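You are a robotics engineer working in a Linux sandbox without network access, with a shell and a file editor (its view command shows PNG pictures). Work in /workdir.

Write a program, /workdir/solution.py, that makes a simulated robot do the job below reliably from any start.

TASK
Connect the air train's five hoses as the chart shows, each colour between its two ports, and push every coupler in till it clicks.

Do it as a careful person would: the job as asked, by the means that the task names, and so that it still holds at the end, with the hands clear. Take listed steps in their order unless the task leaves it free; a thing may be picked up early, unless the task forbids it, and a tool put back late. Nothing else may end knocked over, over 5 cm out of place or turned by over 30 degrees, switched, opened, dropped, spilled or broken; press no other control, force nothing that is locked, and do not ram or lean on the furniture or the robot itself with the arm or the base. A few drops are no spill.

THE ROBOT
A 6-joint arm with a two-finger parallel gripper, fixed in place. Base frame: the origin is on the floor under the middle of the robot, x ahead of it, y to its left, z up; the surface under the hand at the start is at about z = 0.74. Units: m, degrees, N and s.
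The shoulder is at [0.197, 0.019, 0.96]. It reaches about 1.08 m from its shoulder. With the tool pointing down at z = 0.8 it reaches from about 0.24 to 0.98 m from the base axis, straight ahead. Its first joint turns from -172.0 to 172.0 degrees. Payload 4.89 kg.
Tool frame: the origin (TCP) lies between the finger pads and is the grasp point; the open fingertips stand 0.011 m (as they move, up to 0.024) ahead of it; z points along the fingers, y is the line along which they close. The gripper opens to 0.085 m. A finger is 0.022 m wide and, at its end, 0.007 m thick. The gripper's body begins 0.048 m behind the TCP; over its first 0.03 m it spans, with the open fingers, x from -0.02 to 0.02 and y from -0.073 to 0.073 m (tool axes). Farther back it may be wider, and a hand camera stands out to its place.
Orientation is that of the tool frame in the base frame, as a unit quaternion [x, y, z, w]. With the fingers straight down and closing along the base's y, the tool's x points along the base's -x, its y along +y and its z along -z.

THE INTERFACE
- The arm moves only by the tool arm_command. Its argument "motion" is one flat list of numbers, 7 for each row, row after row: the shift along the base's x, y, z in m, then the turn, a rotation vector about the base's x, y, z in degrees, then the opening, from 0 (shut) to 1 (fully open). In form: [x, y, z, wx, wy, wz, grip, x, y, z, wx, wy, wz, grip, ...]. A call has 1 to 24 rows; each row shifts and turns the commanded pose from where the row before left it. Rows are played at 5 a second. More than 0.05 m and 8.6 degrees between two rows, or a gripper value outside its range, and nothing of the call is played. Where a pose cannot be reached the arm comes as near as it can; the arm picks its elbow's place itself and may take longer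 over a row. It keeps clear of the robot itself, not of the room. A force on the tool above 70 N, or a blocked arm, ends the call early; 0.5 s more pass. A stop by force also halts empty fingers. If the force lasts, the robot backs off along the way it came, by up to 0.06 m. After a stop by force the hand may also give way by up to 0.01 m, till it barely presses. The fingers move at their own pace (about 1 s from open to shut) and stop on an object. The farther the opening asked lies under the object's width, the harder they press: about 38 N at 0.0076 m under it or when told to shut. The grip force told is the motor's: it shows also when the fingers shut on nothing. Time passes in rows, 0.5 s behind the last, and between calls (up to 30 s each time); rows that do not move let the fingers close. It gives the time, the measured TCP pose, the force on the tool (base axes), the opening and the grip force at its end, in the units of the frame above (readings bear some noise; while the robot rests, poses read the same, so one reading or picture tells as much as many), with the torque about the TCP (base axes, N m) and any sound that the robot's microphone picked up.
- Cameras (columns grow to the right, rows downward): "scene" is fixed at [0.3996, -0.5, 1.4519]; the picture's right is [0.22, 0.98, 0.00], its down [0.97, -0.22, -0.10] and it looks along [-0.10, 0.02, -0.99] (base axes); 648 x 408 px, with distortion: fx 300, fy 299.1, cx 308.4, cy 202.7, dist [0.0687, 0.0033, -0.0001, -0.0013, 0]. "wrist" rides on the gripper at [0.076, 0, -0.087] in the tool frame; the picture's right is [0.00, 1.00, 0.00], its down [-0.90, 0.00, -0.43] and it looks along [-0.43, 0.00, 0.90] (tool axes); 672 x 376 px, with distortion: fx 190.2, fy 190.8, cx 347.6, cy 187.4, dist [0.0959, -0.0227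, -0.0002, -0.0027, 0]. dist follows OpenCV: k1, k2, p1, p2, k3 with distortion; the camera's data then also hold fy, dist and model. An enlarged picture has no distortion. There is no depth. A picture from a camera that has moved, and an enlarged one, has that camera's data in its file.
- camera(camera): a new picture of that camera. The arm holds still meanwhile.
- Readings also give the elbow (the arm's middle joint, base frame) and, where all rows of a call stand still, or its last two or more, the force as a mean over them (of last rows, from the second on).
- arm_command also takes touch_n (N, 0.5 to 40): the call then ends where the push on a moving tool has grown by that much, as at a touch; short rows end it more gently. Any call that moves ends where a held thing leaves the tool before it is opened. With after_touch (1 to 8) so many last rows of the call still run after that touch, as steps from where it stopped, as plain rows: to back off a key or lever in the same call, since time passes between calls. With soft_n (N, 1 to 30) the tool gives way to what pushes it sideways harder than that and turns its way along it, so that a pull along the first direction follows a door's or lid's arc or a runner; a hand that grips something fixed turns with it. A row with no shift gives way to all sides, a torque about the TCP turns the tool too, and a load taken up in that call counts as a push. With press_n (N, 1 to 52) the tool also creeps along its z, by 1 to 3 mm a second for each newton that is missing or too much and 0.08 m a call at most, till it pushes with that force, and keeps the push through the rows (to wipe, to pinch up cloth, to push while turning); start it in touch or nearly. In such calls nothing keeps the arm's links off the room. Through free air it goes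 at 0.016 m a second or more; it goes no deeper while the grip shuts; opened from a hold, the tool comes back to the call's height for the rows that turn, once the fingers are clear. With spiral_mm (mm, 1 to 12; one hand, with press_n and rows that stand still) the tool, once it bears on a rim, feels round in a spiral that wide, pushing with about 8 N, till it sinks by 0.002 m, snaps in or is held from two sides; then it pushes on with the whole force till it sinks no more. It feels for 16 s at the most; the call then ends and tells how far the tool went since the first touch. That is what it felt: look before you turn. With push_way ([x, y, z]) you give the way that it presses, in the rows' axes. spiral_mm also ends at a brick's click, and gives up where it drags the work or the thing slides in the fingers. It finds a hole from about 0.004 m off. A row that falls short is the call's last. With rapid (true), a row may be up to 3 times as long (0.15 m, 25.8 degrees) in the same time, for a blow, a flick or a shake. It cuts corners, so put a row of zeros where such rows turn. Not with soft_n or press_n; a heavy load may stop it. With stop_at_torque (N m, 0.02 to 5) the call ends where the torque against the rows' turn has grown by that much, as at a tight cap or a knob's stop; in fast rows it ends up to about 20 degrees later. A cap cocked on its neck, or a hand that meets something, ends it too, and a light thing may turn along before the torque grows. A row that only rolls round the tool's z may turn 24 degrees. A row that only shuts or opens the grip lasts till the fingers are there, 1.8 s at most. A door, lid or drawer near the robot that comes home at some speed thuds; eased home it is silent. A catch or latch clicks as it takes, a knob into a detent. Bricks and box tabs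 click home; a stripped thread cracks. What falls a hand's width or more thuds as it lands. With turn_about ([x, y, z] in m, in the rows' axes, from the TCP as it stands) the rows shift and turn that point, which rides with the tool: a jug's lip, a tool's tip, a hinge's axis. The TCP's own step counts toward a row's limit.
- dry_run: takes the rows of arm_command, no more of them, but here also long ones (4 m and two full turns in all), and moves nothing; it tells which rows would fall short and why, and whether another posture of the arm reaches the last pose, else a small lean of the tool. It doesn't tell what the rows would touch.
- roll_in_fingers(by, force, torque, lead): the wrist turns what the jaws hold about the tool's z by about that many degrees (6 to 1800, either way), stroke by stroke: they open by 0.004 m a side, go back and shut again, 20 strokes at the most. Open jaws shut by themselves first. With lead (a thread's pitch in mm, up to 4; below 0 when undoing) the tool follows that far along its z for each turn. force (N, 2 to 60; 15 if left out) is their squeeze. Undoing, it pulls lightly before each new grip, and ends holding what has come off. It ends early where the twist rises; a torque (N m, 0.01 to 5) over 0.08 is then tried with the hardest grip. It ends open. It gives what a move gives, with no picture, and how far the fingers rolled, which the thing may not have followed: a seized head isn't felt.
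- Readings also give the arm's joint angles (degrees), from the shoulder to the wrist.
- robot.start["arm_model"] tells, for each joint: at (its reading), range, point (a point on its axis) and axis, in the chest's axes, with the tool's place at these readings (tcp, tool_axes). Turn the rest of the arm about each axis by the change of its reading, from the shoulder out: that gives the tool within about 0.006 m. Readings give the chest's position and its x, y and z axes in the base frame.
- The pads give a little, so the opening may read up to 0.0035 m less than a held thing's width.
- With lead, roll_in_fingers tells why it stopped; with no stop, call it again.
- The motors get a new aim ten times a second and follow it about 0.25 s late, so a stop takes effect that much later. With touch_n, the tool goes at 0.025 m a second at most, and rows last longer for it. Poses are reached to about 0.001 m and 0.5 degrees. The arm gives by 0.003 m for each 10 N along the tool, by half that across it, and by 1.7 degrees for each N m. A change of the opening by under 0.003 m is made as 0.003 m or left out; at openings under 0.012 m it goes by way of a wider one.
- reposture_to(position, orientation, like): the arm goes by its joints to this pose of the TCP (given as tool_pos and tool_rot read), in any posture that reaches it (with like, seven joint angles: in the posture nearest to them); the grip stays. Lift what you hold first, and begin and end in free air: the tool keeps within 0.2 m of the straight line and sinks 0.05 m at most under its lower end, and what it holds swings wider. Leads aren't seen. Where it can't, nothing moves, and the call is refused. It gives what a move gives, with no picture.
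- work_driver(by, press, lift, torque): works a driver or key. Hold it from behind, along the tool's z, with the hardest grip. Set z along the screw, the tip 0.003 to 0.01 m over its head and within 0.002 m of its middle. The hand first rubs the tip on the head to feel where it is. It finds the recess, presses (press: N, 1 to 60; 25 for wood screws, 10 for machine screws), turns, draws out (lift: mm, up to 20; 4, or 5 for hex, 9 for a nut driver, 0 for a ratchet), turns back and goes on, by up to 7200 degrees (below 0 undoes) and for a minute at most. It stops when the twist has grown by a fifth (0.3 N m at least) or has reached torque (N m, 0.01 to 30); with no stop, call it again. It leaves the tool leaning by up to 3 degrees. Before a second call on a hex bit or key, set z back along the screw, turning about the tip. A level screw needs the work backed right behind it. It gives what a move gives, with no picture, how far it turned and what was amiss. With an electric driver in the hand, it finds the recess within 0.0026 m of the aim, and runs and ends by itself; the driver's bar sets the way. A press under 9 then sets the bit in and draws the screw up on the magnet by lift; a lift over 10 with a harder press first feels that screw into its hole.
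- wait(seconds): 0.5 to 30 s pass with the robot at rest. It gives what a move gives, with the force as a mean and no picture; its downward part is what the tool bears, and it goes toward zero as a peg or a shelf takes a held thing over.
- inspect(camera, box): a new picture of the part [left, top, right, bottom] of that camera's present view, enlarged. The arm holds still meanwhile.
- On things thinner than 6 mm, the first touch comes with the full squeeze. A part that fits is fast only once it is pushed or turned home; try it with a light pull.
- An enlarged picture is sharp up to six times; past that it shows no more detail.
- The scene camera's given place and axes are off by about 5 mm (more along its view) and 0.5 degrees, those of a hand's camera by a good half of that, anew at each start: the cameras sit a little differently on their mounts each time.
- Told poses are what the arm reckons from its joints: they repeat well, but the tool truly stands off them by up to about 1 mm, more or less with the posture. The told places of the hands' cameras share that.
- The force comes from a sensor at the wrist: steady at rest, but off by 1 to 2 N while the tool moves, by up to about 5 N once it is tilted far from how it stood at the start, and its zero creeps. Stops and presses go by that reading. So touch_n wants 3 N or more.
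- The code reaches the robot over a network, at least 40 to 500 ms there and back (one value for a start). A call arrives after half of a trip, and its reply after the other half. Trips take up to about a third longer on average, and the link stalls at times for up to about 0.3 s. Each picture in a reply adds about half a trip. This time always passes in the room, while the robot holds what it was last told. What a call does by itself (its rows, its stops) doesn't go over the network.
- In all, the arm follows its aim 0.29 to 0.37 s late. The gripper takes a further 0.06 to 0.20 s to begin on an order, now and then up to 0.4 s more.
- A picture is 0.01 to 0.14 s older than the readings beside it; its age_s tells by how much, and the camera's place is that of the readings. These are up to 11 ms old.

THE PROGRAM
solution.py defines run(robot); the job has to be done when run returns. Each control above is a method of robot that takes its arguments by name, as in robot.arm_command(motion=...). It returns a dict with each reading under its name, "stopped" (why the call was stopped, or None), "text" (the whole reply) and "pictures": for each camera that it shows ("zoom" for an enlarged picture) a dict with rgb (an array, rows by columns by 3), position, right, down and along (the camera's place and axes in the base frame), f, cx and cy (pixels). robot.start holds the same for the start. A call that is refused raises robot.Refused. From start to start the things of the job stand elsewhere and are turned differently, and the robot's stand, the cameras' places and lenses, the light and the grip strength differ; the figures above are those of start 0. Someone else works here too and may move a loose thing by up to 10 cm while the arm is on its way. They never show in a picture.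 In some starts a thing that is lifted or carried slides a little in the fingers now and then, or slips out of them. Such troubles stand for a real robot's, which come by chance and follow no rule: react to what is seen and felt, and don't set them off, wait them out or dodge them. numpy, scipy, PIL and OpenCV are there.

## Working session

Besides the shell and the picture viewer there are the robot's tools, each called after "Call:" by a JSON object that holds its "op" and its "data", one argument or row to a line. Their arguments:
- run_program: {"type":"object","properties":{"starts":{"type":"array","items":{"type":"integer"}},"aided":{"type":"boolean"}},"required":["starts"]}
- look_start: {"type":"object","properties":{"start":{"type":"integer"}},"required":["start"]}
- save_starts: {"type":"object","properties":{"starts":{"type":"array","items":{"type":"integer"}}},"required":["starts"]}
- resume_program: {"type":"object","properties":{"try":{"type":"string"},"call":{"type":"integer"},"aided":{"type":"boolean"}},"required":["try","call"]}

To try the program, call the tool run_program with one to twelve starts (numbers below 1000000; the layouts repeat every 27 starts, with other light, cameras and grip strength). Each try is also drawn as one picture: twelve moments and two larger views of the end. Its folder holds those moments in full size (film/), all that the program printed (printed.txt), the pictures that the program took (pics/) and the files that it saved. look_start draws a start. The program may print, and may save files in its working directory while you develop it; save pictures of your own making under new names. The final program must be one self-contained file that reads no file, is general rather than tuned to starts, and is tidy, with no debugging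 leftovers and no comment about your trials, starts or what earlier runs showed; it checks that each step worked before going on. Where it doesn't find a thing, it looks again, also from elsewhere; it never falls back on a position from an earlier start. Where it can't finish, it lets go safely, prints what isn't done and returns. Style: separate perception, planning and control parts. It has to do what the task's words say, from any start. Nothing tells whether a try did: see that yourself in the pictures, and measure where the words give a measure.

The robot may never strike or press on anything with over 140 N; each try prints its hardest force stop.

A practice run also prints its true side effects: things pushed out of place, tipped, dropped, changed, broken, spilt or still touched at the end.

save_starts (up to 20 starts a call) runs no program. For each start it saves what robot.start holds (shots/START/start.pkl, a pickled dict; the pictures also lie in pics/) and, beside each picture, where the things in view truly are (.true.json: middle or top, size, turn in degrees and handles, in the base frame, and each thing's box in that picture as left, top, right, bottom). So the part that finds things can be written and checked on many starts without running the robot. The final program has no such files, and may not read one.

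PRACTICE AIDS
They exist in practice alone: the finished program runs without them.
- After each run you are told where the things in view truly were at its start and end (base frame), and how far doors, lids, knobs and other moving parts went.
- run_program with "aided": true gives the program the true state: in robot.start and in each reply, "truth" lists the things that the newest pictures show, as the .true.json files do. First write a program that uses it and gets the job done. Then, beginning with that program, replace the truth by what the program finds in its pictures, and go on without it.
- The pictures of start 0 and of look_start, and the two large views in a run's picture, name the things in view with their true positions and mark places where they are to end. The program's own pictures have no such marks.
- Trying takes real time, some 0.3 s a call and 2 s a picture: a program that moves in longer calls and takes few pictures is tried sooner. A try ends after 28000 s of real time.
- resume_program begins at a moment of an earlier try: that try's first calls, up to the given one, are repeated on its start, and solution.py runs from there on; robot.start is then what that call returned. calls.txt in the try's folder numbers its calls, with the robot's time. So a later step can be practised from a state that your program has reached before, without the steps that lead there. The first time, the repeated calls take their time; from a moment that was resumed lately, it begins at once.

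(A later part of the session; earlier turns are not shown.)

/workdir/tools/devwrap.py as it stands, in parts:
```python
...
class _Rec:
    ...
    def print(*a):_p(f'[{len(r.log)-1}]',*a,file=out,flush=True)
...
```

```bash
cd /workdir && sed -n 1080,1400p solution.py
```

```text
    def _play(self, rows, **options):
        """False where the rows were refused, stopped or fell short; the next ones start from where the hand is."""
        try:
            self.reading = self._listen(self.robot.arm_command(motion=np.ravel(rows).tolist(), **options))
            played = not self.stopped and "out of reach" not in self.reading["text"]
        except self.robot.Refused as refusal:
            print(f"A move was refused: {refusal}")
            played = False
        if not played:
            self.pose = self.measured()
        return played

    def _path(self, goals, step, turn):
        path = [self.pose]
        for goal in goals:
            path += path[-1].way_to(goal, step, turn)
        return path

    def _rows(self, path):
        return [[*(b.position - a.position), *Rotation.from_matrix(b.axes @ a.axes.T).as_rotvec(degrees=True),
                 self.grip] for a, b in zip(path, path[1:])]

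    def reaches(self, *goals):
        """Whether the arm could go through the poses."""
        rows = self._rows(self._path(goals, 0.15, 30.0))[:MOST_ROWS]
        return "fall short" not in self.robot.dry_run(motion=np.ravel(rows).tolist())["text"]

    def move(self, *goals, step=0.04, turn=8.0, settle=0, **options):
        """Go through the poses. False where the arm was stopped or ends off the last one."""
        for way in (goals, goals[-1:]):
            path = self._path(way, step, turn)
            path += [path[-1]] * settle
            while len(path) > 1:
                part, path = path[:MOST_ROWS + 1], path[MOST_ROWS:]
                self.pose = part[-1]
                if not self._play(self._rows(part), **options):
                    return False
            there = self.measured()
            off = np.linalg.norm(there.position - self.pose.position)
            askew = np.degrees(Rotation.from_matrix(there.axes @ self.pose.axes.T).magnitude())
            if off < 0.0028 + 0.0004 * np.linalg.norm(self.force) and askew < 1.5:
                return True
            self.pose = there
            if np.linalg.norm(self.force) > 8.0:
                break
        return False

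    def set_gap(self, gap):
        self.grip = gap / FULL_OPENING
        self._play([[0.0] * 6 + [self.grip]])

    def spread(self, gap, force):
        """Open the fingers while their tips bear on what is under them."""
        grips = [self.grip] * 2 + [*np.linspace(self.grip, gap / FULL_OPENING, 7)]
        self._play([[0.0] * 6 + [grip] for grip in grips], press_n=force)
        self.grip, self.pose = grips[-1], self.measured()

    def press_in(self, way, force, search):
        """Feel for a bore within `search` and push into it."""
        self._play([[0.0] * 6 + [self.grip]], press_n=force, spiral_mm=search * 1000,
                   push_way=[float(value) for value in way])
        self.pose = self.measured()

    def look(self, zoom, u=0.517, v=0.5):
        """An enlarged view round the point (u, v), given as shares of the hand camera's picture."""
        height, width = self.robot.start["pictures"]["wrist"]["rgb"].shape[:2]
        half = 0.5 / zoom
        u, v = np.clip([u, v], half, 1 - half)
        box = [round(value) for value in
               (width * (u - half), height * (v - half), width * (u + half), height * (v + half))]
        reply = self._listen(self.robot.inspect(camera="wrist", box=box))
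        return View(reply["pictures"]["zoom"], self.mount)

    def look_at(self, point, zoom):
        """An enlarged view round a point in the room."""
        lens = self.robot.start["pictures"]["wrist"]
        start_axes = Rotation.from_quat(self.robot.start["tool_rot"]).as_matrix()
        in_tool = (point - self.pose.position) @ self.pose.axes - CAMERA_IN_TOOL
        right, down, depth = (start_axes @ in_tool) @ np.column_stack([lens["right"], lens["down"], lens["along"]])
        height, width = lens["rgb"].shape[:2]
        return self.look(zoom, (lens["cx"] + lens["f"] * right / depth) / width,
                         (lens["cy"] + lens["f"] * down / depth) / height)


# ----------------------------------------------------------------------------
# 5. The job's steps
# ----------------------------------------------------------------------------

TRAVEL_Z = BENCH_Z + 0.11
# Heights to carry an end at: low where its hose runs under another, else so that its bend clears the others.
LOW_CARRY_Z = BENCH_Z + 0.13
HIGH_CARRY_Z = BENCH_Z + 0.32
# A lift stops short of the pull that would draw a coupler out of its port.
GUARDED_LIFT = {"step": 0.01, "touch_n": 6.0}
# The hand tips forward as it presses, so each push (force, pitch) begins with the coupler's nose up.
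PUSHES = ((26.0, 4.5), (28.0, 8.0), (30.0, 3.0))
SURVEY_PLACES = ((0.0, -0.09), (0.16, -0.12), (-0.16, -0.12))
# The looks at a port, as (turn off its axis, how far out its coupler may seem to stand).
PORT_CHECKS = ((0.0, 0.0003), (0.0, 0.0015), (-25.0, 0.0022), (25.0, 0.0022))
MOST_ROUNDS = 60
COLOUR_OF = {port: colour for colour, ports in CHART.items() for port in ports}


class Job:
    def __init__(self, robot):
        self.arm = Arm(robot)
        self.train = None
        self.bench = None
        self.plugged = set()
        self.attempts = dict.fromkeys(CHART, 0)
        self.failed_pinches = []
        self.unconfirmed = []
        self.remedies_tried = dict.fromkeys(CHART, 0)
        self.aims = {colour: [] for colour in CHART}
        self.caught = None
        self.sounds_checked = 0

    # Getting about and looking

    def go(self, goal, lowest=TRAVEL_Z, **options):
        if not self.arm.move(*route(self.arm.pose, goal, self.train, lowest), **options):
            raise Trouble("the arm didn't get where it should")

    def view_ports(self, left, turn=0.0, distance=0.09, height=0.175, tilt=30.0):
        """A view of the ports round `left`, from `turn` degrees off their axis."""
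        middle = self.train.place(0.0, left, PORT_Z)
        heading = self.train.heading + turn
        pose = Pose(middle - distance * direction(heading), heading, tilt).at_height(BENCH_Z + height)
        self.arm.move(*route(self.arm.pose, pose, self.train, TRAVEL_Z), settle=2)
        return self.arm.look_at(middle, 2.0)

    def locate_train(self):
        """Look round for the row of ports, then measure it and the camera from near by."""
        facing = np.clip(heading_of(self.arm.pose.position), -55.0, 55.0)
        for azimuth in sorted(facing + np.arange(-90.0, 91.0, 30.0), key=lambda a: abs(a - facing) + 0.2 * abs(a)):
            if abs(azimuth) > 100.0:
                continue
            self.arm.move(Pose(0.47 * direction(azimuth) + 1.09 * UP, azimuth, 20.0), settle=1)
            self.train = find_train(self.arm.look(1.0))
            if self.train is None:
                continue
            pictures = [self.view_ports(*place).picture for place in (
                (0.19, 0.0), (0.11, -42.0, 0.13), (-0.03, 0.0, 0.06, 0.12, 28.0), (-0.13, 42.0, 0.13), (-0.22, 0.0))]
            fitted = calibrate(pictures, self.train)
            if fitted:
                self.train, self.arm.mount = fitted
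                return
            self.arm.move(self.arm.pose.shifted(-0.1 * self.train.axes[:, 0]).at_height(1.09))
        raise Trouble("the air train wasn't found")

    def survey(self, left=0.0, ahead=-0.09):
        """Map the bench from above. Gives the loose couplers of each unfinished hose."""
        self.arm.move(*route(self.arm.pose, Pose(self.train.place(ahead, left, BENCH_Z + 0.36),
                                                 self.train.heading, -13.0), self.train, TRAVEL_Z), settle=1)
        views = [self.arm.look(1.8, u, 0.285) for u in (0.317, 0.717)]
        self.bench = BenchMap(views, self.train, (-0.38, 0.01), (-0.58, 0.58))
        loose = {}
        for colour, ports in CHART.items():
            missing = len(set(ports) - self.plugged)
            found = [coupler for coupler in (self.lying_couplers(self.bench, colour) if missing else ())
                     if len(trace_hose(self.bench, coupler, 0.08)) > 10
                     and not any(coupler.is_near(other, 0.015) for other in self.unconfirmed)]
            if found and missing == 1:
                end, _ = follow_from_port(self.bench, colour, self.anchor(colour))
                found.sort(key=lambda coupler: -coupler.score - 0.3 * (end is not None and coupler.is_near(end, 0.05)))
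            if found:
                loose[colour] = found[:missing]
        return loose

    def lying_couplers(self, bench, colour):
        """The couplers on the map, without the plugged ones that are cast on it."""
        sleeves = [self.train.port(name) - SLEEVE[1] * self.train.axes[:, 0]
                   for name in CHART[colour] if name in self.plugged]
        casts = [Coupler(colour, bench.cast(sleeve, PORT_Z), self.train.heading) for sleeve in sleeves]
        return [coupler for coupler in find_couplers(bench, colour, 0.55)
                if not any(coupler.is_near(cast, 0.05) for cast in casts)]

    def look_down(self, point, heading):
        """A close view and map of a point's surroundings, from as straight above it as the train allows."""
        self.arm.grip = GRASP_GAP / FULL_OPENING
        over = pinch_pose(point, heading, 0.0).at_height(BENCH_Z + 0.165)
        over = over.shifted(CAMERA_IN_TOOL[0] * direction(over.heading))
        poses = [kept_off(pose, self.train, 0.015) for pose in eased(over)]
        self.go(next(filter(self.arm.reaches, poses), poses[0]), settle=2)
        view = self.arm.look_at(point - 0.012 * direction(over.heading), 2.4)
        ahead, left, _ = self.train.local(point)
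        return view, BenchMap([view], self.train, (ahead - 0.12, ahead + 0.12), (left - 0.12, left + 0.12))

    def examine(self, coupler):
        """The surroundings of a coupler as a close view shows them. Surveys pass over one that can't be confirmed."""
        self.unconfirmed.append(coupler)
        view, bench = self.look_down(coupler.at(-0.03), coupler.heading)
        near = [other for other in self.lying_couplers(bench, coupler.colour) if other.is_near(coupler, 0.025)]
        if not near:
            raise Trouble(f"no {coupler.colour} coupler lies where one seemed to")
        self.unconfirmed.pop()
        nearest = min(near, key=lambda other: np.linalg.norm(other.centre - coupler.centre))
        return Surroundings(bench, fit_lying(view, nearest), self.plugged)

    # Taking hold and letting go

    def untried(self, pose):
        return all(np.linalg.norm(place[:2] - pose.position[:2]) > 0.012 for place in self.failed_pinches)

    def feel_down(self, pose, gap):
        """Lower the fingers, this far open, till they touch. Gives how far above the pose they stopped."""
        arm = self.arm
        arm.grip = gap / FULL_OPENING
        above = np.linalg.norm(arm.pose.position[:2] - pose.position[:2]) < 0.005
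        approach = [] if above else route(arm.pose, pose.shifted(0.05 * UP), self.train, TRAVEL_Z)
        if not arm.move(*approach, pose.shifted(0.016 * UP), settle=1):
            raise Trouble("the hand didn't get over its place")
        arm.move(pose, step=0.003, touch_n=5.0)
        return arm.measured().position[2] - pose.position[2]

    def come_down(self, pose, gap):
        """Set the fingers down on the bench. What they land on, they roll aside by spreading."""
        self.failed_pinches.append(pose.position)
        for _ in range(5):
            if self.feel_down(pose, gap) < 0.003:
                return
            self.arm.spread(gap + 0.03, 5.0)
            self.arm.move(pose.at_height(self.arm.pose.position[2] + 0.012))
            self.arm.set_gap(gap)
        raise Trouble("the fingers came down on something")

    def close_on(self, width):
        self.arm.set_gap(0.0)
        if not -0.003 < self.arm.gap - width < 0.0015:
            self.arm.set_gap(GRASP_GAP + 0.004)
            raise Trouble("the fingers closed on the wrong thing")
        self.failed_pinches.pop()

    def back_out(self, coupler, distance=0.0):
        """Draw the held end back along the bench by `distance`, and on till it is out from under the ports."""
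        shift = -distance * coupler.axis
        foremost = max(self.train.local(coupler.at(along) + shift)[0] for along in (TAIL[0], NOSE[1]))
        shift = shift - max(foremost + 0.045, 0.0) * self.train.axes[:, 0]
        if shift.any():
            goal = kept_off(self.arm.pose.shifted(shift + 0.003 * UP), self.train, 0.005)
            if not self.arm.move(goal, step=0.005, touch_n=8.0):
                self.caught = coupler.colour
                raise Trouble(f"the {coupler.colour} hose is caught")

    def take(self, near, insist):
        """Grip a coupler's sleeve, from above or by running along its hose. None where that can't be done.
        Only on insisting do the fingers press in beside a connected hose, or go for a half-hidden coupler."""
        arm, coupler = self.arm, near.coupler
        clear, tight, way = near.direct_grasp(), None, None
        if insist or not near.beside_connected():
            tight = near.tight_grasp()
            way = next((way for way in near.sliding_grasps() if self.untried(way[0])), None)
        sureness, run_up = coupler.score + 0.25 * insist, 0.0
        if sureness > 0.5 and clear is not None and self.untried(clear):
            self.come_down(clear, GRASP_GAP)
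        elif sureness > 0.65 and tight is not None and self.untried(tight):
            self.come_down(tight, TIGHT_GAP)
        elif sureness > 0.45 and way is not None:
            self.come_down(way[0], HOSE_GAP)
            for gap in (0.036, 0.025):
                arm.set_gap(gap)
            if not arm.move(*[pose.shifted(0.001 * UP) for pose in way[1:]], way[-1], step=0.005, touch_n=8.0):
                raise Trouble("the fingers met something on their way to the sleeve")
            run_up = 0.04
        else:
            return None
        self.close_on(2 * SLEEVE[2])
        pose = arm.measured()
        hold = Hold.of(replace(coupler, heading=pose.heading), pose)
        hold.centre[1] = 0.0
        self.back_out(coupler, run_up)
        return hold

    def first_landing(self, surroundings, step=1):
        return next((landing for landing in surroundings.hose_landings(0.0, (0.0, 180.0), step)
                     if self.untried(landing[1])), None)

    def take_hose(self, far, near=None, step=1):
        """Pinch a hose at the first clear place on its trail, or the last. Gives that place's index, or None."""
        landing = near and self.first_landing(near, step)
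        if not landing:
            index, _ = self.first_landing(far, step) or (len(far.trail) * (2 - step) // 4, None)
            _, bench = self.look_down(*far.hose_point(index))
            trail = snapped(bench, far.coupler.colour, far.trail)
            landing = self.first_landing(Surroundings(bench, far.coupler, self.plugged, trail), step)
        if not landing:
            return None
        self.come_down(landing[1], HOSE_GAP)
        self.close_on(2 * HOSE_RADIUS)
        return landing[0]

    def anchor(self, colour):
        """The port in which one end of this hose sits, if there is one."""
        return next((name for name in CHART[colour] if name in self.plugged), None)

    # Remedies for an end that can't be taken where it lies. Each gets the end's surroundings
    # as the survey (far) and a close view (near) show them, and tells whether it could be tried.

    def draw_clear(self, far, near):
        """Swing a hemmed-in coupler by its hose to a free place."""
        coupler = near.coupler
        spot = far.clear_spot(self.anchor(coupler.colour) is not None, away=0.045)
        index = self.take_hose(far, near)
        if index is None:
            return False
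        down = kept_off(carried_along(self.arm.pose, coupler, spot), self.train, 0.015)
        self.back_out(coupler)
        overhang = max(-self.train.local(coupler.at(NOSE[1]))[0] - BENCH_DEPTH, 0.0)
        self.arm.move(*route(self.arm.pose, down.shifted(0.02 * UP), self.train,
                             down.position[2] + 0.04 + 0.8 * TRAIL_STEP * index + overhang), step=0.02, touch_n=5.0)
        self.let_go()
        return True

    def tow_out(self, far, near):
        """Draw a loose hose by its bend out from under the others."""
        trail = trace_hose(self.bench, far.coupler, LEG + 0.05)
        if (np.linalg.norm(tow_shift(trail[-1], near.coupler, self.train)) < 0.06
                or self.take_hose(Surroundings(self.bench, far.coupler, self.plugged, trail), step=-1) is None):
            return False
        shift = tow_shift(self.arm.pose.position, near.coupler, self.train)
        goal = kept_off(self.arm.pose.shifted(shift + 0.01 * UP), self.train, 0.02)
```

```bash
cd /workdir && sed -n 1400,1690p solution.py
```

```text
        goal = kept_off(self.arm.pose.shifted(shift + 0.01 * UP), self.train, 0.02)
        self.arm.move(self.arm.pose.shifted(0.01 * UP), goal, step=0.02, touch_n=5.0)
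        self.let_go()
        return True

    def rake_out(self, far, near):
        """Pull a hose that lies along the train away from it with the shut fingertips."""
        pose = next((pose for pose in near.rake_landings() if self.untried(pose)), None)
        if pose is None:
            return False
        self.failed_pinches.append(pose.position)
        self.feel_down(pose, 0.002)
        pull = 0.05 - min(room_for(self.train, far.coupler, self.plugged), 0.0)
        self.arm.move(self.arm.pose.shifted(-pull * self.train.axes[:, 0]), step=0.005, touch_n=10.0)
        self.arm.move(self.arm.pose.at_height(TRAVEL_Z))
        return True

    def slide_out(self, far, near):
        return self.slide(far.coupler.colour, [far.coupler])

    def slide(self, colour, couplers):
        """Pinch a loose hose wherever it lies clear, and slide it lengthwise under the others."""
        for point, heading, distance in slides(self.bench, colour, couplers)[:200:5]:
            lead = Coupler(colour, point + 0.035 * direction(heading), heading)
            stretch = Surroundings(self.bench, lead, self.plugged, trace_hose(self.bench, lead, 0.055))
            if self.first_landing(stretch):
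                break
        else:
            return False
        if self.take_hose(stretch) is None:
            self.failed_pinches.append(point)
            return False
        raised = self.arm.pose.shifted(0.002 * UP)
        self.arm.move(raised, kept_off(raised.shifted(distance * direction(heading)), self.train, 0.005, self.plugged),
                      step=0.01, touch_n=6.0)
        self.let_go()
        return True

    def begin_again(self, far, near):
        self.lay_anew(self.anchor(far.coupler.colour))
        return True

    def remedies(self, near, covered):
        """The remedies for this end, the most promising first; every third time the other way round."""
        colour = near.coupler.colour
        if self.anchor(colour) is not None:
            remedies = [self.begin_again] if near.lies_along_train() else [self.draw_clear, self.begin_again]
        elif near.tight_grasp() is None and near.lies_along_train():
            return [self.rake_out, self.tow_out, self.slide_out]
        elif any(set(CHART[upper]) <= self.plugged for upper in covered):
            remedies = [self.tow_out, self.draw_clear, self.slide_out]
        else:
            remedies = [self.draw_clear, self.tow_out, self.slide_out]
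        self.remedies_tried[colour] += 1
        return remedies if self.remedies_tried[colour] % 3 else remedies[::-1]

    def let_go(self):
        """Open the fingers and rise. What they still hold in the air is set down first."""
        arm = self.arm
        if arm.holding:
            upright = replace(arm.pose, tilt=min(arm.pose.tilt, 20.0))
            over = kept_off(upright.at_height(BENCH_Z + 0.05), self.train, 0.02, self.plugged)
            arm.move(over.at_height(arm.pose.position[2]),
                     over.at_height(min(BENCH_Z + 0.045, arm.pose.position[2])), step=0.02)
            arm.move(over.at_height(BENCH_Z + 0.028), step=0.004, touch_n=5.0)
        self.open_and_rise()

    def open_and_rise(self):
        self.arm.set_gap(0.026)
        self.arm.move(self.arm.pose.at_height(max(TRAVEL_Z, self.arm.pose.position[2])))

    # Plugging in

    def check_hold(self, gripped, port):
        """Measure how the coupler sits in the hand, which stands before this port."""
        if self.arm.gap < 2 * SLEEVE[2] - 0.003:
            raise Trouble(f"the {gripped.colour} coupler slipped out")
        view = self.arm.look(3.6, v=0.63)
        pose = self.arm.measured()
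        fitted = fit_held(view, gripped.coupler(pose), (self.train.port(port), self.train.heading))
        seen = Hold.of(fitted, pose)
        return seen if fitted.score > 0.33 else None

    def push_home(self, force):
        """Push the held coupler into the port before it. True where it snapped in."""
        mark = len(self.arm.sounds)
        self.arm.press_in(self.train.axes[:, 0], force, 0.005)
        return self.arm.heard("snap", mark) and not self.arm.heard("pop", mark)

    def carry(self, hold, goal, height):
        """Lift the held end, take it to the goal and lower it there, without straining its hose."""
        arm, port = self.arm, self.anchor(hold.colour)

        def slack(pose):
            return pose if port is None else on_leash(pose, self.train.port(port))

        if not arm.move(slack(arm.pose.at_height(max(height, arm.pose.position[2]))), **GUARDED_LIFT):
            if not arm.holding:
                raise Trouble(f"the {hold.colour} coupler slipped out")
            height = max(arm.pose.position[2] - 0.05, LOW_CARRY_Z)
        descent = settling_way(goal) if height > LOW_CARRY_Z + 0.06 else [goal]
        way = route(arm.pose.at_height(height), descent[0], self.train, height)
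        if not arm.move(*map(slack, way), *descent[1:], step=0.025, settle=1):
            raise Trouble(f"the {hold.colour} coupler didn't get where it should")

    def hoist_and_lay(self, hold, goal, port):
        """Lift a hose by the held end till it hangs free, and lay it out with that end at the goal."""
        arm = self.arm
        half_way = kept_off(arm.pose.at_height(HIGH_CARRY_Z), self.train, 0.03)
        turned = kept_off(replace(half_way, heading=self.train.heading), self.train, 0.03)
        aims = [aim for _, aim in landing_aims(self.bench, hold.colour, port, self.aims[hold.colour])]
        within_reach = (aim for aim in aims if arm.reaches(half_way, turned, *laying_way(aim, goal, self.train)[1:]))
        aim = next(within_reach, aims[0])
        top, *way = laying_way(aim, goal, self.train)
        for poses, options in (([half_way], GUARDED_LIFT), (route(half_way, turned, self.train), {}),
                               ([way[0], top], GUARDED_LIFT | {"settle": 5})):
            arm.move(*poses, **options)
            if arm.stopped:
                self.caught = hold.colour if arm.holding else None
                raise Trouble(f"the {hold.colour} hose " + ("is caught" if arm.holding else "slipped out"))
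        self.aims[hold.colour].append(aim)
        if not arm.move(*way, step=0.02, settle=1):
            raise Trouble(f"the {hold.colour} coupler didn't get where it should")

    def plug(self, gripped, port, covered=False):
        """Carry the held coupler to its port and push it in, or else lay it down again."""
        arm, ahead = self.arm, self.train.axes[:, 0]

        def before(hold, distance, pitch=0.0):
            return hold.pose_for(self.train.port(port) - distance * ahead, NOSE[1], self.train.heading, pitch)

        if self.anchor(gripped.colour) is None:
            self.hoist_and_lay(gripped, before(gripped, 0.032), port)
        else:
            self.carry(gripped, before(gripped, 0.032), LOW_CARRY_Z if covered else HIGH_CARRY_Z)
        for force, pitch in PUSHES:
            hold = self.check_hold(gripped, port)
            if hold is None or not hold.fit_to_push:
                break
            if arm.move(before(hold, 0.012, pitch), before(hold, 0.003, pitch), step=0.008) and self.push_home(force):
                self.plugged.add(port)
                self.open_and_rise()
                return
            jammed = arm.overloaded
            arm.move(arm.pose.shifted(-0.02 * ahead), step=0.005)
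            arm.move(before(gripped, 0.032), settle=1)
            if jammed:
                break
        spot = setting_spot(self.bench, gripped.colour, port)
        down = gripped.pose_for(spot.centre, 0.0, spot.heading)
        self.carry(gripped, kept_off(down.shifted(0.02 * UP), self.train, 0.02), LOW_CARRY_Z)
        raise Trouble(f"the {gripped.colour} coupler didn't go into {port}")

    def grip_in_port(self, port):
        """Grip the sleeve of the coupler in this port. Gives the hold, or None."""
        arm, ahead = self.arm, self.train.axes[:, 0]
        level = Coupler(COLOUR_OF[port], np.append(self.train.middle, BENCH_Z + SLEEVE[2]), self.train.heading)
        hold = Hold.of(level, pinch_pose(level.at(-0.004), self.train.heading, GRASP_TILT))
        pose = hold.pose_for(self.train.port(port), SLEEVE[1], self.train.heading)
        arm.grip = 0.028 / FULL_OPENING
        self.go(pose.shifted(0.03 * UP - 0.008 * ahead))
        if not arm.move(pose, step=0.004, touch_n=5.0):
            return None
        arm.set_gap(0.0)
        return hold if arm.holding else None

    def reseat(self, port):
        """Push home a coupler that sits loosely in its port."""
        if self.grip_in_port(port):
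            self.push_home(PUSHES[0][0])
        self.open_and_rise()

    def lay_anew(self, port):
        """Draw the coupler out of this port by its sleeve and lay its hose out afresh."""
        hold = self.grip_in_port(port)
        if hold is None or not self.arm.move(self.arm.pose.shifted(-0.04 * self.train.axes[:, 0]),
                                             step=0.004, touch_n=20.0):
            self.open_and_rise()
            self.check_ports([port])
            raise Trouble(f"the coupler in {port} couldn't be taken out")
        self.plugged.discard(port)
        self.sounds_checked = len(self.arm.sounds)
        self.plug(hold, port)

    def check_ports(self, ports):
        """Look at these ports, and keep as plugged only those whose couplers are home."""
        self.sounds_checked = len(self.arm.sounds)
        for port in sorted(ports, key=PORTS.get):
            for turn, play in PORT_CHECKS:
                state = port_state(self.view_port(port, turn), self.train, port, COLOUR_OF[port], play)
                if state == "partly in":
                    self.reseat(port)
                elif state != "unclear":
                    break
            if state in ("home", "partly in"):
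                self.plugged.add(port)
            elif state == "empty":
                self.plugged.discard(port)

    def view_port(self, port, turn):
        mouth = self.train.port(port)
        heading = self.train.heading + turn
        self.go(Pose(mouth - 0.022 * direction(heading), heading, GRASP_TILT).at_height(TRAVEL_Z + 0.01), settle=1)
        return self.arm.look_at(mouth - 0.015 * self.train.axes[:, 0], 4.0)

    # The whole job

    def connect(self, coupler, port):
        """Bring one end into its port, or else to a place where it can be taken."""
        far = Surroundings(self.bench, coupler, self.plugged)
        covered = lying_over(self.bench, coupler, HOSE_LENGTH - 0.15)
        near = self.examine(coupler)
        caught, self.caught = self.caught == coupler.colour, None
        hold = None if caught else self.take(near, insist=self.attempts[coupler.colour] % 4 == 0)
        if hold is None:
            if any(remedy(far, near) for remedy in self.remedies(near, covered)):
                return
            hold = self.take(near, insist=True)
        if hold is None:
            raise Trouble(f"there is no room to take the {coupler.colour} hose")
        self.plug(hold, port, bool(covered))
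        self.attempts[coupler.colour] = self.remedies_tried[coupler.colour] = 0

    def uncover(self):
        """Slide a hose whose couplers are both hidden. False where there is none, or no room to."""
        buried = [colour for colour in CHART if self.anchor(colour) is None]
        if buried:
            self.survey()
        return any(self.slide(colour, []) for colour in buried)

    def next_step(self):
        """Survey the bench and work on one end. False where there is nothing to work on.
        A begun hose is laid anew where its free end is hidden or keeps resisting."""
        begun = [port for port in self.plugged if not set(CHART[COLOUR_OF[port]]) <= self.plugged]
        wanted = {COLOUR_OF[port] for port in begun if self.attempts[COLOUR_OF[port]] < 6}
        for left, ahead in SURVEY_PLACES:
            loose = self.survey(left, ahead)
            if loose and wanted <= set(loose):
                break
        hidden = [port for port in begun if COLOUR_OF[port] not in loose and (COLOUR_OF[port] in wanted or not loose)]
        if not loose and not hidden:
            return self.uncover()
        coupler, port = (None, hidden[0]) if hidden else choose_end(self.bench, loose, self.plugged, self.attempts)
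        colour = COLOUR_OF[port]
        self.attempts[colour] += 1
        if self.attempts[colour] % 4 == 1:
            self.failed_pinches.clear()
        if hidden or (self.anchor(colour) is not None and self.attempts[colour] % 6 == 0):
            self.lay_anew(self.anchor(colour))
        else:
            self.connect(coupler, port)
        return True

    def work(self):
        """Go on till a look at all the ports shows every coupler home, or no end is left to be seen."""
        self.locate_train()
        idle_rounds = 0
        for _ in range(MOST_ROUNDS):
            try:
                if len(self.plugged) == len(PORTS) or idle_rounds:
                    self.unconfirmed.clear()
                    self.check_ports(PORTS)
                elif self.arm.heard("pop", self.sounds_checked):
                    self.check_ports(self.plugged)
                if len(self.plugged) == len(PORTS) or idle_rounds == 2:
                    return
                idle_rounds = 0 if self.next_step() else idle_rounds + 1
            except Trouble as trouble:
                print(f"Trying again: {trouble}.")
                idle_rounds = 0
                self.let_go()

    def withdraw(self):
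        self.let_go()
        if self.train is not None:
            rest = Pose(self.train.place(-0.2, 0.0, BENCH_Z + 0.28), self.train.heading)
            self.arm.move(*route(self.arm.pose, rest, self.train, TRAVEL_Z))


def run(robot):
    job = Job(robot)
    try:
        job.work()
    except (Trouble, robot.Refused) as trouble:
        print(f"Stopped: {trouble}.")
    job.withdraw()
    undone = [f"{COLOUR_OF[port]} to {port}" for port in PORTS if port not in job.plugged]
    print("Not done: " + ", ".join(undone) + "." if undone else "All five hoses are connected and clicked home.")
```

```bash
cd /workdir && python3 - <<'E'
import glob,random,re
done=[406070, 789170, 788733, 652498, 477726, 595056, 951695, 70996, 788911, 968652, 689654, 511576]
tried={int(re.search(r'start(\d+)',p).group(1)) for p in glob.glob('runs/*start*')}
tried|={int(p.split('/')[-1]) for p in glob.glob('shots/*') if p.split('/')[-1].isdigit()}
used={d%27 for d in done}
rest=[l for l in range(27) if l not in used]
print(sorted(used),rest, 92924%27)
random.seed(4711)
random.shuffle(rest)
if 92924%27 in rest:
    rest.remove(92924%27); rest.insert(0,92924%27)
out=[]
for l in rest:
    while True:
        s=27*random.randrange(1000,37000)+l
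        if s not in tried: break
    out.append(s)
print(out[:12],out[12:])
E
```

```text
[0, 3, 7, 9, 13, 14, 15, 16, 17, 20, 25, 26] [1, 2, 4, 5, 6, 8, 10, 11, 12, 18, 19, 21, 22, 23, 24] 17
[615578, 980079, 572051, 346771, 304449, 91413, 981688, 921016, 688751, 354430, 799185, 208029] [430499, 513698, 55300]
```

Call:
{"op": "run_program", "data": {
  "starts": [615578,980079,572051,346771,304449,91413,981688,921016,688751,354430,799185,208029]
}}

```text
start 615578: the program ran to its end; ended at 720 s after 255 calls; force stops 0; side effects: none; picture: runs/047_start615578/film.png
truly, at the start (base frame, m): red hose middle [0.581, -0.213, 0.744]; red coupler middle [0.435, -0.277, 0.747], turned -60.0 degrees; red coupler middle [0.457, -0.313, 0.747], turned 123.0 degrees; blue hose middle [0.179, -0.42, 0.744]; blue coupler middle [0.295, -0.311, 0.747], turned -55.0 degrees; blue coupler middle [0.32, -0.345, 0.747], turned 126.0 degrees; green hose middle [0.723, -0.193, 0.744]; green coupler middle [0.591, -0.282, 0.747], turned 132.0 degrees; green coupler middle [0.619, -0.313, 0.747], turned -49.0 degrees; yellow hose middle [0.314, -0.548, 0.744]; yellow coupler middle [0.398, -0.413, 0.747], turned -42.0 degrees; yellow coupler middle [0.43, -0.439, 0.747], turned 142.0 degrees; black hose middle [0.469, -0.115, 0.744]; black coupler middle [0.347, -0.218, 0.747], turned 138.0 degrees; black coupler middle [0.378, -0.246, 0.747], turned -43.0 degrees
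truly, at the end (base frame, m): red hose middle [0.399, -0.343, 0.762]; red coupler middle [0.429, -0.523, 0.782], turned -135.0 degrees; red coupler middle [0.582, -0.37, 0.782], turned -138.0 degrees; blue hose middle [0.458, -0.333, 0.763]; blue coupler middle [0.684, -0.269, 0.782], turned -133.0 degrees; blue coupler middle [0.396, -0.557, 0.782], turned 47.0 degrees; green hose middle [0.423, -0.381, 0.764]; green coupler middle [0.345, -0.608, 0.782], turned 40.0 degrees; green coupler middle [0.65, -0.303, 0.782], turned 36.0 degrees; yellow hose middle [0.314, -0.441, 0.758]; yellow coupler middle [0.514, -0.438, 0.782], turned 46.0 degrees; yellow coupler middle [0.311, -0.642, 0.782], turned -137.0 degrees; black hose middle [0.535, -0.244, 0.759]; black coupler middle [0.48, -0.471, 0.782], turned 11.0 degrees; black coupler middle [0.751, -0.201, 0.782], turned -134.0 degrees
All five hoses are connected and clicked home.

start 980079: the program ran to its end; ended at 689 s after 242 calls; force stops 0; side effects: none; picture: runs/047_start980079/film.png
truly, at the start (base frame, m): red hose middle [0.619, -0.435, 0.76]; red coupler middle [0.472, -0.481, 0.747], turned -72.0 degrees; red coupler middle [0.485, -0.521, 0.747], turned -73.0 degrees; blue hose middle [0.131, -0.483, 0.73]; blue coupler middle [0.285, -0.44, 0.748], turned 92.0 degrees; blue coupler middle [0.285, -0.484, 0.748], turned 91.0 degrees; green hose middle [0.721, -0.322, 0.744]; green coupler middle [0.57, -0.371, 0.747], turned 116.0 degrees; green coupler middle [0.588, -0.409, 0.747], turned -65.0 degrees; yellow hose middle [0.241, -0.519, 0.744]; yellow coupler middle [0.373, -0.43, 0.747], turned -63.0 degrees; yellow coupler middle [0.391, -0.467, 0.747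], turned 120.0 degrees; black hose middle [0.643, -0.195, 0.744]; black coupler middle [0.487, -0.23, 0.747], turned 111.0 degrees; black coupler middle [0.502, -0.269, 0.747], turned -70.0 degrees
truly, at the end (base frame, m): red hose middle [0.442, -0.467, 0.777]; red coupler middle [0.43, -0.664, 0.782], turned 45.0 degrees; red coupler middle [0.582, -0.512, 0.782], turned 45.0 degrees; blue hose middle [0.46, -0.473, 0.764]; blue coupler middle [0.683, -0.41, 0.782], turned 48.0 degrees; blue coupler middle [0.396, -0.698, 0.782], turned -164.0 degrees; green hose middle [0.423, -0.521, 0.768]; green coupler middle [0.345, -0.749, 0.782], turned 43.0 degrees; green coupler middle [0.65, -0.444, 0.782], turned -126.0 degrees; yellow hose middle [0.315, -0.582, 0.759]; yellow coupler middle [0.514, -0.58, 0.782], turned -138.0 degrees; yellow coupler middle [0.311, -0.783, 0.782], turned -154.0 degrees; black hose middle [0.523, -0.397, 0.769]; black coupler middle [0.481, -0.613, 0.782], turned 43.0 degrees; black coupler middle [0.752, -0.342, 0.782], turned -132.0 degrees
All five hoses are connected and clicked home.

start 572051: the program ran to its end; ended at 618 s after 241 calls; force stops 0; side effects: none; picture: runs/047_start572051/film.png
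truly, at the start (base frame, m): red hose middle [0.741, -0.227, 0.744]; red coupler middle [0.582, -0.244, 0.747], turned -78.0 degrees; red coupler middle [0.592, -0.284, 0.747], turned 105.0 degrees; blue hose middle [0.168, -0.536, 0.743]; blue coupler middle [0.308, -0.46, 0.747], turned -71.0 degrees; blue coupler middle [0.323, -0.499, 0.747], turned 111.0 degrees; green hose middle [0.654, -0.365, 0.744]; green coupler middle [0.518, -0.448, 0.747], turned 129.0 degrees; green coupler middle [0.544, -0.481, 0.747], turned -52.0 degrees; yellow hose middle [0.317, -0.776, 0.744]; yellow coupler middle [0.387, -0.634, 0.747], turned 167.0 degrees; yellow coupler middle [0.424, -0.656, 0.747], turned 153.0 degrees; black hose middle [0.577, -0.125, 0.744]; black coupler middle [0.47, -0.243, 0.747], turned 146.0 degrees; black coupler middle [0.505, -0.267, 0.747], turned -35.0 degrees
truly, at the end (base frame, m): red hose middle [0.434, -0.449, 0.762]; red coupler middle [0.465, -0.629, 0.782], turned 75.0 degrees; red coupler middle [0.618, -0.476, 0.782], turned -139.0 degrees; blue hose middle [0.495, -0.438, 0.762]; blue coupler middle [0.719, -0.375, 0.782], turned 57.0 degrees; blue coupler middle [0.431, -0.663, 0.782], turned 91.0 degrees; green hose middle [0.458, -0.486, 0.764]; green coupler middle [0.38, -0.714, 0.782], turned 38.0 degrees; green coupler middle [0.685, -0.409, 0.782], turned -118.0 degrees; yellow hose middle [0.352, -0.544, 0.761]; yellow coupler middle [0.549, -0.544, 0.782], turned 41.0 degrees; yellow coupler middle [0.346, -0.747, 0.782], turned -80.0 degrees; black hose middle [0.567, -0.357, 0.76]; black coupler middle [0.516, -0.578, 0.782], turned 11.0 degrees; black coupler middle [0.787, -0.307, 0.782], turned -129.0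 degrees
All five hoses are connected and clicked home.

start 346771: the program ran to its end; ended at 763 s after 310 calls; force stops 0; side effects: none; picture: runs/047_start346771/film.png
truly, at the start (base frame, m): red hose middle [0.734, -0.16, 0.744]; red coupler middle [0.601, -0.248, 0.748], turned 140.0 degrees; red coupler middle [0.629, -0.28, 0.747], turned 134.0 degrees; blue hose middle [0.293, -0.394, 0.743]; blue coupler middle [0.431, -0.314, 0.747], turned 113.0 degrees; blue coupler middle [0.447, -0.353, 0.747], turned 113.0 degrees; green hose middle [0.678, -0.363, 0.744]; green coupler middle [0.542, -0.445, 0.747], turned 129.0 degrees; green coupler middle [0.568, -0.478, 0.747], turned -52.0 degrees; yellow hose middle [0.325, -0.6, 0.744]; yellow coupler middle [0.438, -0.487, 0.747], turned -55.0 degrees; yellow coupler middle [0.463, -0.521, 0.747], turned 129.0 degrees; black hose middle [0.562, -0.243, 0.744]; black coupler middle [0.554, -0.332, 0.747], turned 101.0 degrees; black coupler middle [0.562, -0.373, 0.747], turned -80.0 degrees
truly, at the end (base frame, m): red hose middle [0.47, -0.413, 0.76]; red coupler middle [0.5, -0.593, 0.781], turned -95.0 degrees; red coupler middle [0.653, -0.441, 0.782], turned -132.0 degrees; blue hose middle [0.531, -0.404, 0.76]; blue coupler middle [0.755, -0.339, 0.782], turned 50.0 degrees; blue coupler middle [0.467, -0.627, 0.782], turned 54.0 degrees; green hose middle [0.494, -0.451, 0.763]; green coupler middle [0.416, -0.678, 0.782], turned -125.0 degrees; green coupler middle [0.721, -0.373, 0.782], turned 10.0 degrees; yellow hose middle [0.385, -0.511, 0.76]; yellow coupler middle [0.585, -0.509, 0.782], turned -166.0 degrees; yellow coupler middle [0.382, -0.712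, 0.782], turned 47.0 degrees; black hose middle [0.596, -0.341, 0.767]; black coupler middle [0.551, -0.543, 0.782], turned -132.0 degrees; black coupler middle [0.823, -0.271, 0.782], turned -134.0 degrees
All five hoses are connected and clicked home.

start 304449: the program ran to its end; ended at 717 s after 292 calls; force stops 0; side effects: none; picture: runs/047_start304449/film.png
truly, at the start (base frame, m): red hose middle [0.565, -0.262, 0.744]; red coupler middle [0.506, -0.41, 0.747], turned -31.0 degrees; red coupler middle [0.547, -0.42, 0.747], turned -67.0 degrees; blue hose middle [0.223, -0.68, 0.744]; blue coupler middle [0.241, -0.522, 0.747], turned -15.0 degrees; blue coupler middle [0.282, -0.532, 0.747], turned 166.0 degrees; green hose middle [0.748, -0.351, 0.744]; green coupler middle [0.614, -0.437, 0.747], turned 131.0 degrees; green coupler middle [0.641, -0.469, 0.747], turned -50.0 degrees; yellow hose middle [0.264, -0.843, 0.744]; yellow coupler middle [0.361, -0.717, 0.747], turned -47.0 degrees; yellow coupler middle [0.391, -0.747, 0.747], turned 136.0 degrees; black hose middle [0.539, -0.405, 0.746]; black coupler middle [0.388, -0.451, 0.747], turned 119.0 degrees; black coupler middle [0.405, -0.489, 0.747], turned 147.0 degrees
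truly, at the end (base frame, m): red hose middle [0.398, -0.555, 0.762]; red coupler middle [0.429, -0.735, 0.782], turned 26.0 degrees; red coupler middle [0.582, -0.582, 0.782], turned -133.0 degrees; blue hose middle [0.459, -0.544, 0.764]; blue coupler middle [0.684, -0.481, 0.782], turned 49.0 degrees; blue coupler middle [0.396, -0.769, 0.782], turned -139.0 degrees; green hose middle [0.422, -0.593, 0.764]; green coupler middle [0.345, -0.82, 0.782], turned 42.0 degrees; green coupler middle [0.65, -0.515, 0.782], turned -133.0 degrees; yellow hose middle [0.314, -0.653, 0.758]; yellow coupler middle [0.514, -0.65, 0.782], turned 53.0 degrees; yellow coupler middle [0.311, -0.854, 0.782], turned -138.0 degrees; black hose middle [0.528, -0.459, 0.761]; black coupler middle [0.481, -0.684, 0.782], turned 41.0 degrees; black coupler middle [0.751, -0.413, 0.782], turned -136.0 degrees
Trying again: the red hose is caught.
All five hoses are connected and clicked home.

start 91413: the program ran to its end; ended at 869 s after 348 calls; force stops 0; side effects: none; picture: runs/047_start91413/film.png
truly, at the start (base frame, m): red hose middle [0.673, -0.302, 0.744]; red coupler middle [0.534, -0.381, 0.747], turned -89.0 degrees; red coupler middle [0.56, -0.414, 0.747], turned 130.0 degrees; blue hose middle [0.324, -0.432, 0.744]; blue coupler middle [0.399, -0.291, 0.747], turned -36.0 degrees; blue coupler middle [0.433, -0.315, 0.747], turned 145.0 degrees; green hose middle [0.843, -0.205, 0.745]; green coupler middle [0.699, -0.272, 0.748], turned 15.0 degrees; green coupler middle [0.722, -0.309, 0.747], turned 124.0 degrees; yellow hose middle [0.371, -0.665, 0.744]; yellow coupler middle [0.406, -0.51, 0.747], turned 177.0 degrees;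 yellow coupler middle [0.446, -0.523, 0.747], turned 165.0 degrees; black hose middle [0.587, -0.093, 0.743]; black coupler middle [0.484, -0.215, 0.747], turned -33.0 degrees; black coupler middle [0.519, -0.238, 0.747], turned -33.0 degrees
truly, at the end (base frame, m): red hose middle [0.471, -0.412, 0.76]; red coupler middle [0.5, -0.594, 0.782], turned 42.0 degrees; blue hose middle [0.53, -0.403, 0.762]; blue coupler middle [0.755, -0.339, 0.782], turned -142.0 degrees; blue coupler middle [0.466, -0.627, 0.782], turned -151.0 degrees; green hose middle [0.492, -0.45, 0.77]; green coupler middle [0.415, -0.678, 0.782], turned -134.0 degrees; green coupler middle [0.721, -0.373, 0.782], turned -131.0 degrees; yellow hose middle [0.386, -0.51, 0.76]; yellow coupler middle [0.585, -0.509, 0.782], turned -140.0 degrees; yellow coupler middle [0.381, -0.712, 0.782], turned 48.0 degrees; black hose middle [0.605, -0.32, 0.761]; black coupler middle [0.822, -0.271, 0.782], turned -136.0 degrees
Trying again: the green hose is caught.
All five hoses are connected and clicked home.

start 981688: the program ran to its end; ended at 746 s after 266 calls; force stops 0; side effects: none; picture: runs/047_start981688/film.png
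truly, at the start (base frame, m): red hose middle [0.583, -0.291, 0.744]; red coupler middle [0.479, -0.412, 0.747], turned -34.0 degrees; red coupler middle [0.515, -0.435, 0.747], turned 148.0 degrees; blue hose middle [0.274, -0.568, 0.744]; blue coupler middle [0.33, -0.419, 0.747], turned -29.0 degrees; blue coupler middle [0.367, -0.439, 0.747], turned 152.0 degrees; green hose middle [0.651, -0.342, 0.744]; green coupler middle [0.552, -0.467, 0.747], turned 149.0 degrees; green coupler middle [0.588, -0.488, 0.747], turned -31.0 degrees; yellow hose middle [0.348, -0.709, 0.744]; yellow coupler middle [0.432, -0.577, 0.747], turned -55.0 degrees; yellow coupler middle [0.467, -0.6, 0.747], turned 150.0 degrees; black hose middle [0.558, -0.08, 0.738]; black coupler middle [0.483, -0.22, 0.748], turned -15.0 degrees; black coupler middle [0.522, -0.234, 0.747], turned -19.0 degrees
truly, at the end (base frame, m): red hose middle [0.434, -0.449, 0.762]; red coupler middle [0.465, -0.629, 0.782], turned -133.0 degrees; red coupler middle [0.618, -0.476, 0.782], turned -131.0 degrees; blue hose middle [0.494, -0.438, 0.762]; blue coupler middle [0.719, -0.375, 0.782], turned -134.0 degrees; blue coupler middle [0.431, -0.663, 0.782], turned -136.0 degrees; green hose middle [0.458, -0.487, 0.764]; green coupler middle [0.38, -0.714, 0.782], turned 38.0 degrees; green coupler middle [0.685, -0.408, 0.782], turned -121.0 degrees; yellow hose middle [0.353, -0.544, 0.758]; yellow coupler middle [0.55, -0.544, 0.782], turned 92.0 degrees; yellow coupler middle [0.346, -0.747, 0.782], turned -142.0 degrees; black hose middle [0.568, -0.357, 0.759]; black coupler middle [0.516, -0.578, 0.782], turned 42.0 degrees; black coupler middle [0.787, -0.307, 0.782], turned 45.0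 degrees
All five hoses are connected and clicked home.

start 921016: the program ran to its end; ended at 786 s after 279 calls; force stops 0; side effects: none; picture: runs/047_start921016/film.png
truly, at the start (base frame, m): red hose middle [0.543, -0.193, 0.744]; red coupler middle [0.41, -0.28, 0.747], turned -51.0 degrees; red coupler middle [0.437, -0.311, 0.747], turned 132.0 degrees; blue hose middle [0.138, -0.579, 0.744]; blue coupler middle [0.156, -0.421, 0.747], turned -14.0 degrees; blue coupler middle [0.197, -0.431, 0.747], turned 167.0 degrees; green hose middle [0.633, -0.263, 0.744]; green coupler middle [0.496, -0.344, 0.747], turned 128.0 degrees; green coupler middle [0.522, -0.377, 0.747], turned -52.0 degrees; yellow hose middle [0.234, -0.697, 0.765]; yellow coupler middle [0.284, -0.563, 0.747], turned 174.0 degrees; yellow coupler middle [0.326, -0.569, 0.747], turned 173.0 degrees; black hose middle [0.399, -0.231, 0.744]; black coupler middle [0.259, -0.295, 0.747], turned 113.0 degrees; black coupler middle [0.274, -0.334, 0.747], turned -69.0 degrees
truly, at the end (base frame, m): red hose middle [0.295, -0.448, 0.758]; red coupler middle [0.323, -0.629, 0.782], turned 43.0 degrees; red coupler middle [0.476, -0.476, 0.781], turned -99.0 degrees; blue hose middle [0.353, -0.438, 0.766]; blue coupler middle [0.578, -0.375, 0.782], turned 109.0 degrees; blue coupler middle [0.289, -0.663, 0.782], turned -136.0 degrees; green hose middle [0.317, -0.487, 0.762]; green coupler middle [0.239, -0.714, 0.782], turned -131.0 degrees; green coupler middle [0.544, -0.409, 0.782], turned -132.0 degrees; yellow hose middle [0.217, -0.537, 0.768]; yellow coupler middle [0.408, -0.544, 0.782], turned -158.0 degrees; yellow coupler middle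 [0.205, -0.748, 0.782], turned -138.0 degrees; black hose middle [0.422, -0.36, 0.764]; black coupler middle [0.374, -0.578, 0.782], turned -135.0 degrees; black coupler middle [0.646, -0.307, 0.782], turned -133.0 degrees
All five hoses are connected and clicked home.

start 688751: the program ran to its end; ended at 657 s after 258 calls; force stops 0; side effects: none; picture: runs/047_start688751/film.png
truly, at the start (base frame, m): red hose middle [0.731, -0.402, 0.748]; red coupler middle [0.581, -0.452, 0.747], turned 140.0 degrees; red coupler middle [0.601, -0.489, 0.747], turned -99.0 degrees; blue hose middle [0.337, -0.454, 0.74]; blue coupler middle [0.488, -0.403, 0.747], turned 99.0 degrees; blue coupler middle [0.495, -0.445, 0.747], turned 101.0 degrees; green hose middle [0.775, -0.271, 0.744]; green coupler middle [0.705, -0.414, 0.747], turned 166.0 degrees; green coupler middle [0.745, -0.427, 0.747], turned -3.0 degrees; yellow hose middle [0.492, -0.693, 0.744]; yellow coupler middle [0.551, -0.546, 0.747], turned 168.0 degrees; yellow coupler middle [0.589, -0.565, 0.747], turned 156.0 degrees; black hose middle [0.739, -0.159, 0.744]; black coupler middle [0.607, -0.249, 0.747], turned 132.0 degrees; black coupler middle [0.635, -0.28, 0.747], turned -49.0 degrees
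truly, at the end (base frame, m): red hose middle [0.543, -0.48, 0.76]; red coupler middle [0.571, -0.664, 0.782], turned 27.0 degrees; red coupler middle [0.724, -0.512, 0.782], turned -130.0 degrees; blue hose middle [0.601, -0.472, 0.763]; blue coupler middle [0.825, -0.41, 0.782], turned 42.0 degrees; blue coupler middle [0.537, -0.698, 0.782], turned 46.0 degrees; green hose middle [0.562, -0.521, 0.771]; green coupler middle [0.486, -0.749, 0.782], turned -135.0 degrees; green coupler middle [0.791, -0.444, 0.782], turned -135.0 degrees; yellow hose middle [0.457, -0.581, 0.76]; yellow coupler middle [0.656, -0.58, 0.782], turned 112.0 degrees; yellow coupler middle [0.452, -0.783, 0.782], turned 48.0 degrees; black hose middle [0.673, -0.392, 0.765]; black coupler middle [0.622, -0.613, 0.782], turned -139.0 degrees; black coupler middle [0.893, -0.342, 0.782], turned -131.0 degrees
Trying again: the green hose is caught.
All five hoses are connected and clicked home.

start 354430: the program ran to its end; ended at 802 s after 310 calls; force stops 0; side effects: none; picture: runs/047_start354430/film.png
truly, at the start (base frame, m): red hose middle [0.604, -0.12, 0.744]; red coupler middle [0.551, -0.27, 0.747], turned 177.0 degrees; red coupler middle [0.592, -0.279, 0.747], turned -15.0 degrees; blue hose middle [0.286, -0.584, 0.744]; blue coupler middle [0.323, -0.429, 0.747], turned -21.0 degrees; blue coupler middle [0.362, -0.444, 0.747], turned 160.0 degrees; green hose middle [0.708, -0.249, 0.744]; green coupler middle [0.634, -0.39, 0.747], turned 160.0 degrees; green coupler middle [0.673, -0.405, 0.747], turned -21.0 degrees; yellow hose middle [0.304, -0.776, 0.744]; yellow coupler middle [0.366, -0.632, 0.747], turned 159.0 degrees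; yellow coupler middle [0.404, -0.65, 0.747], turned 160.0 degrees; black hose middle [0.619, -0.254, 0.748]; black coupler middle [0.467, -0.289, 0.747], turned 109.0 degrees; black coupler middle [0.48, -0.329, 0.747], turned 110.0 degrees
truly, at the end (base frame, m): red hose middle [0.436, -0.446, 0.763]; red coupler middle [0.465, -0.629, 0.782], turned 45.0 degrees; blue hose middle [0.495, -0.438, 0.765]; blue coupler middle [0.719, -0.375, 0.782], turned -138.0 degrees; blue coupler middle [0.431, -0.663, 0.782], turned -139.0 degrees; green hose middle [0.458, -0.486, 0.766]; green coupler middle [0.38, -0.714, 0.782], turned -132.0 degrees; green coupler middle [0.685, -0.409, 0.782], turned -133.0 degrees; yellow hose middle [0.349, -0.543, 0.76]; yellow coupler middle [0.549, -0.544, 0.782], turned -144.0 degrees; yellow coupler middle [0.346, -0.748, 0.782], turned -139.0 degrees; black hose middle [0.563, -0.355, 0.759]; black coupler middle [0.787, -0.307, 0.782], turned -132.0 degrees
All five hoses are connected and clicked home.

start 799185: the program ran to its end; ended at 935 s after 357 calls; force stops 0; side effects: none; picture: runs/047_start799185/film.png
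truly, at the start (base frame, m): red hose middle [0.61, -0.237, 0.746]; red coupler middle [0.492, -0.309, 0.747], turned 103.0 degrees; red coupler middle [0.498, -0.351, 0.748], turned 37.0 degrees; blue hose middle [0.232, -0.348, 0.742]; blue coupler middle [0.363, -0.256, 0.747], turned 115.0 degrees; blue coupler middle [0.382, -0.294, 0.747], turned 117.0 degrees; green hose middle [0.603, -0.278, 0.744]; green coupler middle [0.521, -0.415, 0.747], turned 158.0 degrees; green coupler middle [0.56, -0.431, 0.747], turned -24.0 degrees; yellow hose middle [0.323, -0.537, 0.744]; yellow coupler middle [0.468, -0.47, 0.747], turned -75.0 degrees; yellow coupler middle [0.48, -0.511, 0.747], turned 108.0 degrees; black hose middle [0.616, -0.002, 0.743]; black coupler middle [0.525, -0.132, 0.747], turned -28.0 degrees; black coupler middle [0.562, -0.152, 0.747], turned -27.0 degrees
truly, at the end (base frame, m): red hose middle [0.437, -0.388, 0.796]; red coupler middle [0.465, -0.558, 0.782], turned -139.0 degrees; red coupler middle [0.617, -0.405, 0.782], turned 42.0 degrees; blue hose middle [0.495, -0.368, 0.76]; blue coupler middle [0.719, -0.304, 0.782], turned 43.0 degrees; blue coupler middle [0.431, -0.592, 0.782], turned 45.0 degrees; green hose middle [0.457, -0.415, 0.769]; green coupler middle [0.38, -0.643, 0.782], turned 44.0 degrees; green coupler middle [0.685, -0.338, 0.782], turned 46.0 degrees; yellow hose middle [0.35, -0.476, 0.76]; yellow coupler middle [0.55, -0.474, 0.782], turned 24.0 degrees; yellow coupler middle [0.346, -0.677, 0.782], turned -145.0 degrees; black hose middle [0.568, -0.285, 0.76]; black coupler middle [0.516, -0.507, 0.782], turned -105.0 degrees; black coupler middle [0.787, -0.236, 0.782], turned -128.0 degrees
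Trying again: the green hose is caught.
All five hoses are connected and clicked home.

start 208029: the program ran to its end; ended at 819 s after 333 calls; force stops 0; side effects: none; picture: runs/047_start208029/film.png
truly, at the start (base frame, m): red hose middle [0.619, -0.301, 0.744]; red coupler middle [0.51, -0.414, 0.747], turned -34.0 degrees; red coupler middle [0.541, -0.442, 0.747], turned 151.0 degrees; blue hose middle [0.173, -0.555, 0.744]; blue coupler middle [0.239, -0.408, 0.747], turned -32.0 degrees; blue coupler middle [0.285, -0.442, 0.747], turned 147.0 degrees; green hose middle [0.695, -0.227, 0.745]; green coupler middle [0.584, -0.341, 0.747], turned 142.0 degrees; green coupler middle [0.614, -0.365, 0.747], turned 143.0 degrees; yellow hose middle [0.292, -0.452, 0.745]; yellow coupler middle [0.393, -0.328, 0.747], turned 132.0 degrees; yellow coupler middle [0.421, -0.36, 0.747], turned 135.0 degrees; black hose middle [0.554, -0.021, 0.74]; black coupler middle [0.482, -0.163, 0.747], turned -16.0 degrees; black coupler middle [0.522, -0.177, 0.747], turned -19.0 degrees
truly, at the end (base frame, m): red hose middle [0.434, -0.378, 0.763]; red coupler middle [0.465, -0.558, 0.782], turned -133.0 degrees; red coupler middle [0.618, -0.406, 0.782], turned -137.0 degrees; blue hose middle [0.495, -0.367, 0.763]; blue coupler middle [0.719, -0.304, 0.782], turned 48.0 degrees; blue coupler middle [0.431, -0.592, 0.782], turned -141.0 degrees; green hose middle [0.457, -0.416, 0.765]; green coupler middle [0.38, -0.643, 0.782], turned -134.0 degrees; green coupler middle [0.685, -0.338, 0.782], turned -134.0 degrees; yellow hose middle [0.349, -0.477, 0.759]; yellow coupler middle [0.549, -0.474, 0.782], turned 46.0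 degrees; yellow coupler middle [0.346, -0.677, 0.782], turned 46.0 degrees; black hose middle [0.566, -0.288, 0.758]; black coupler middle [0.516, -0.507, 0.782], turned 33.0 degrees; black coupler middle [0.787, -0.236, 0.782], turned 44.0 degrees
Trying again: the black coupler slipped out.
Trying again: the black coupler slipped out.
Trying again: the fingers came down on something.
All five hoses are connected and clicked home.
```

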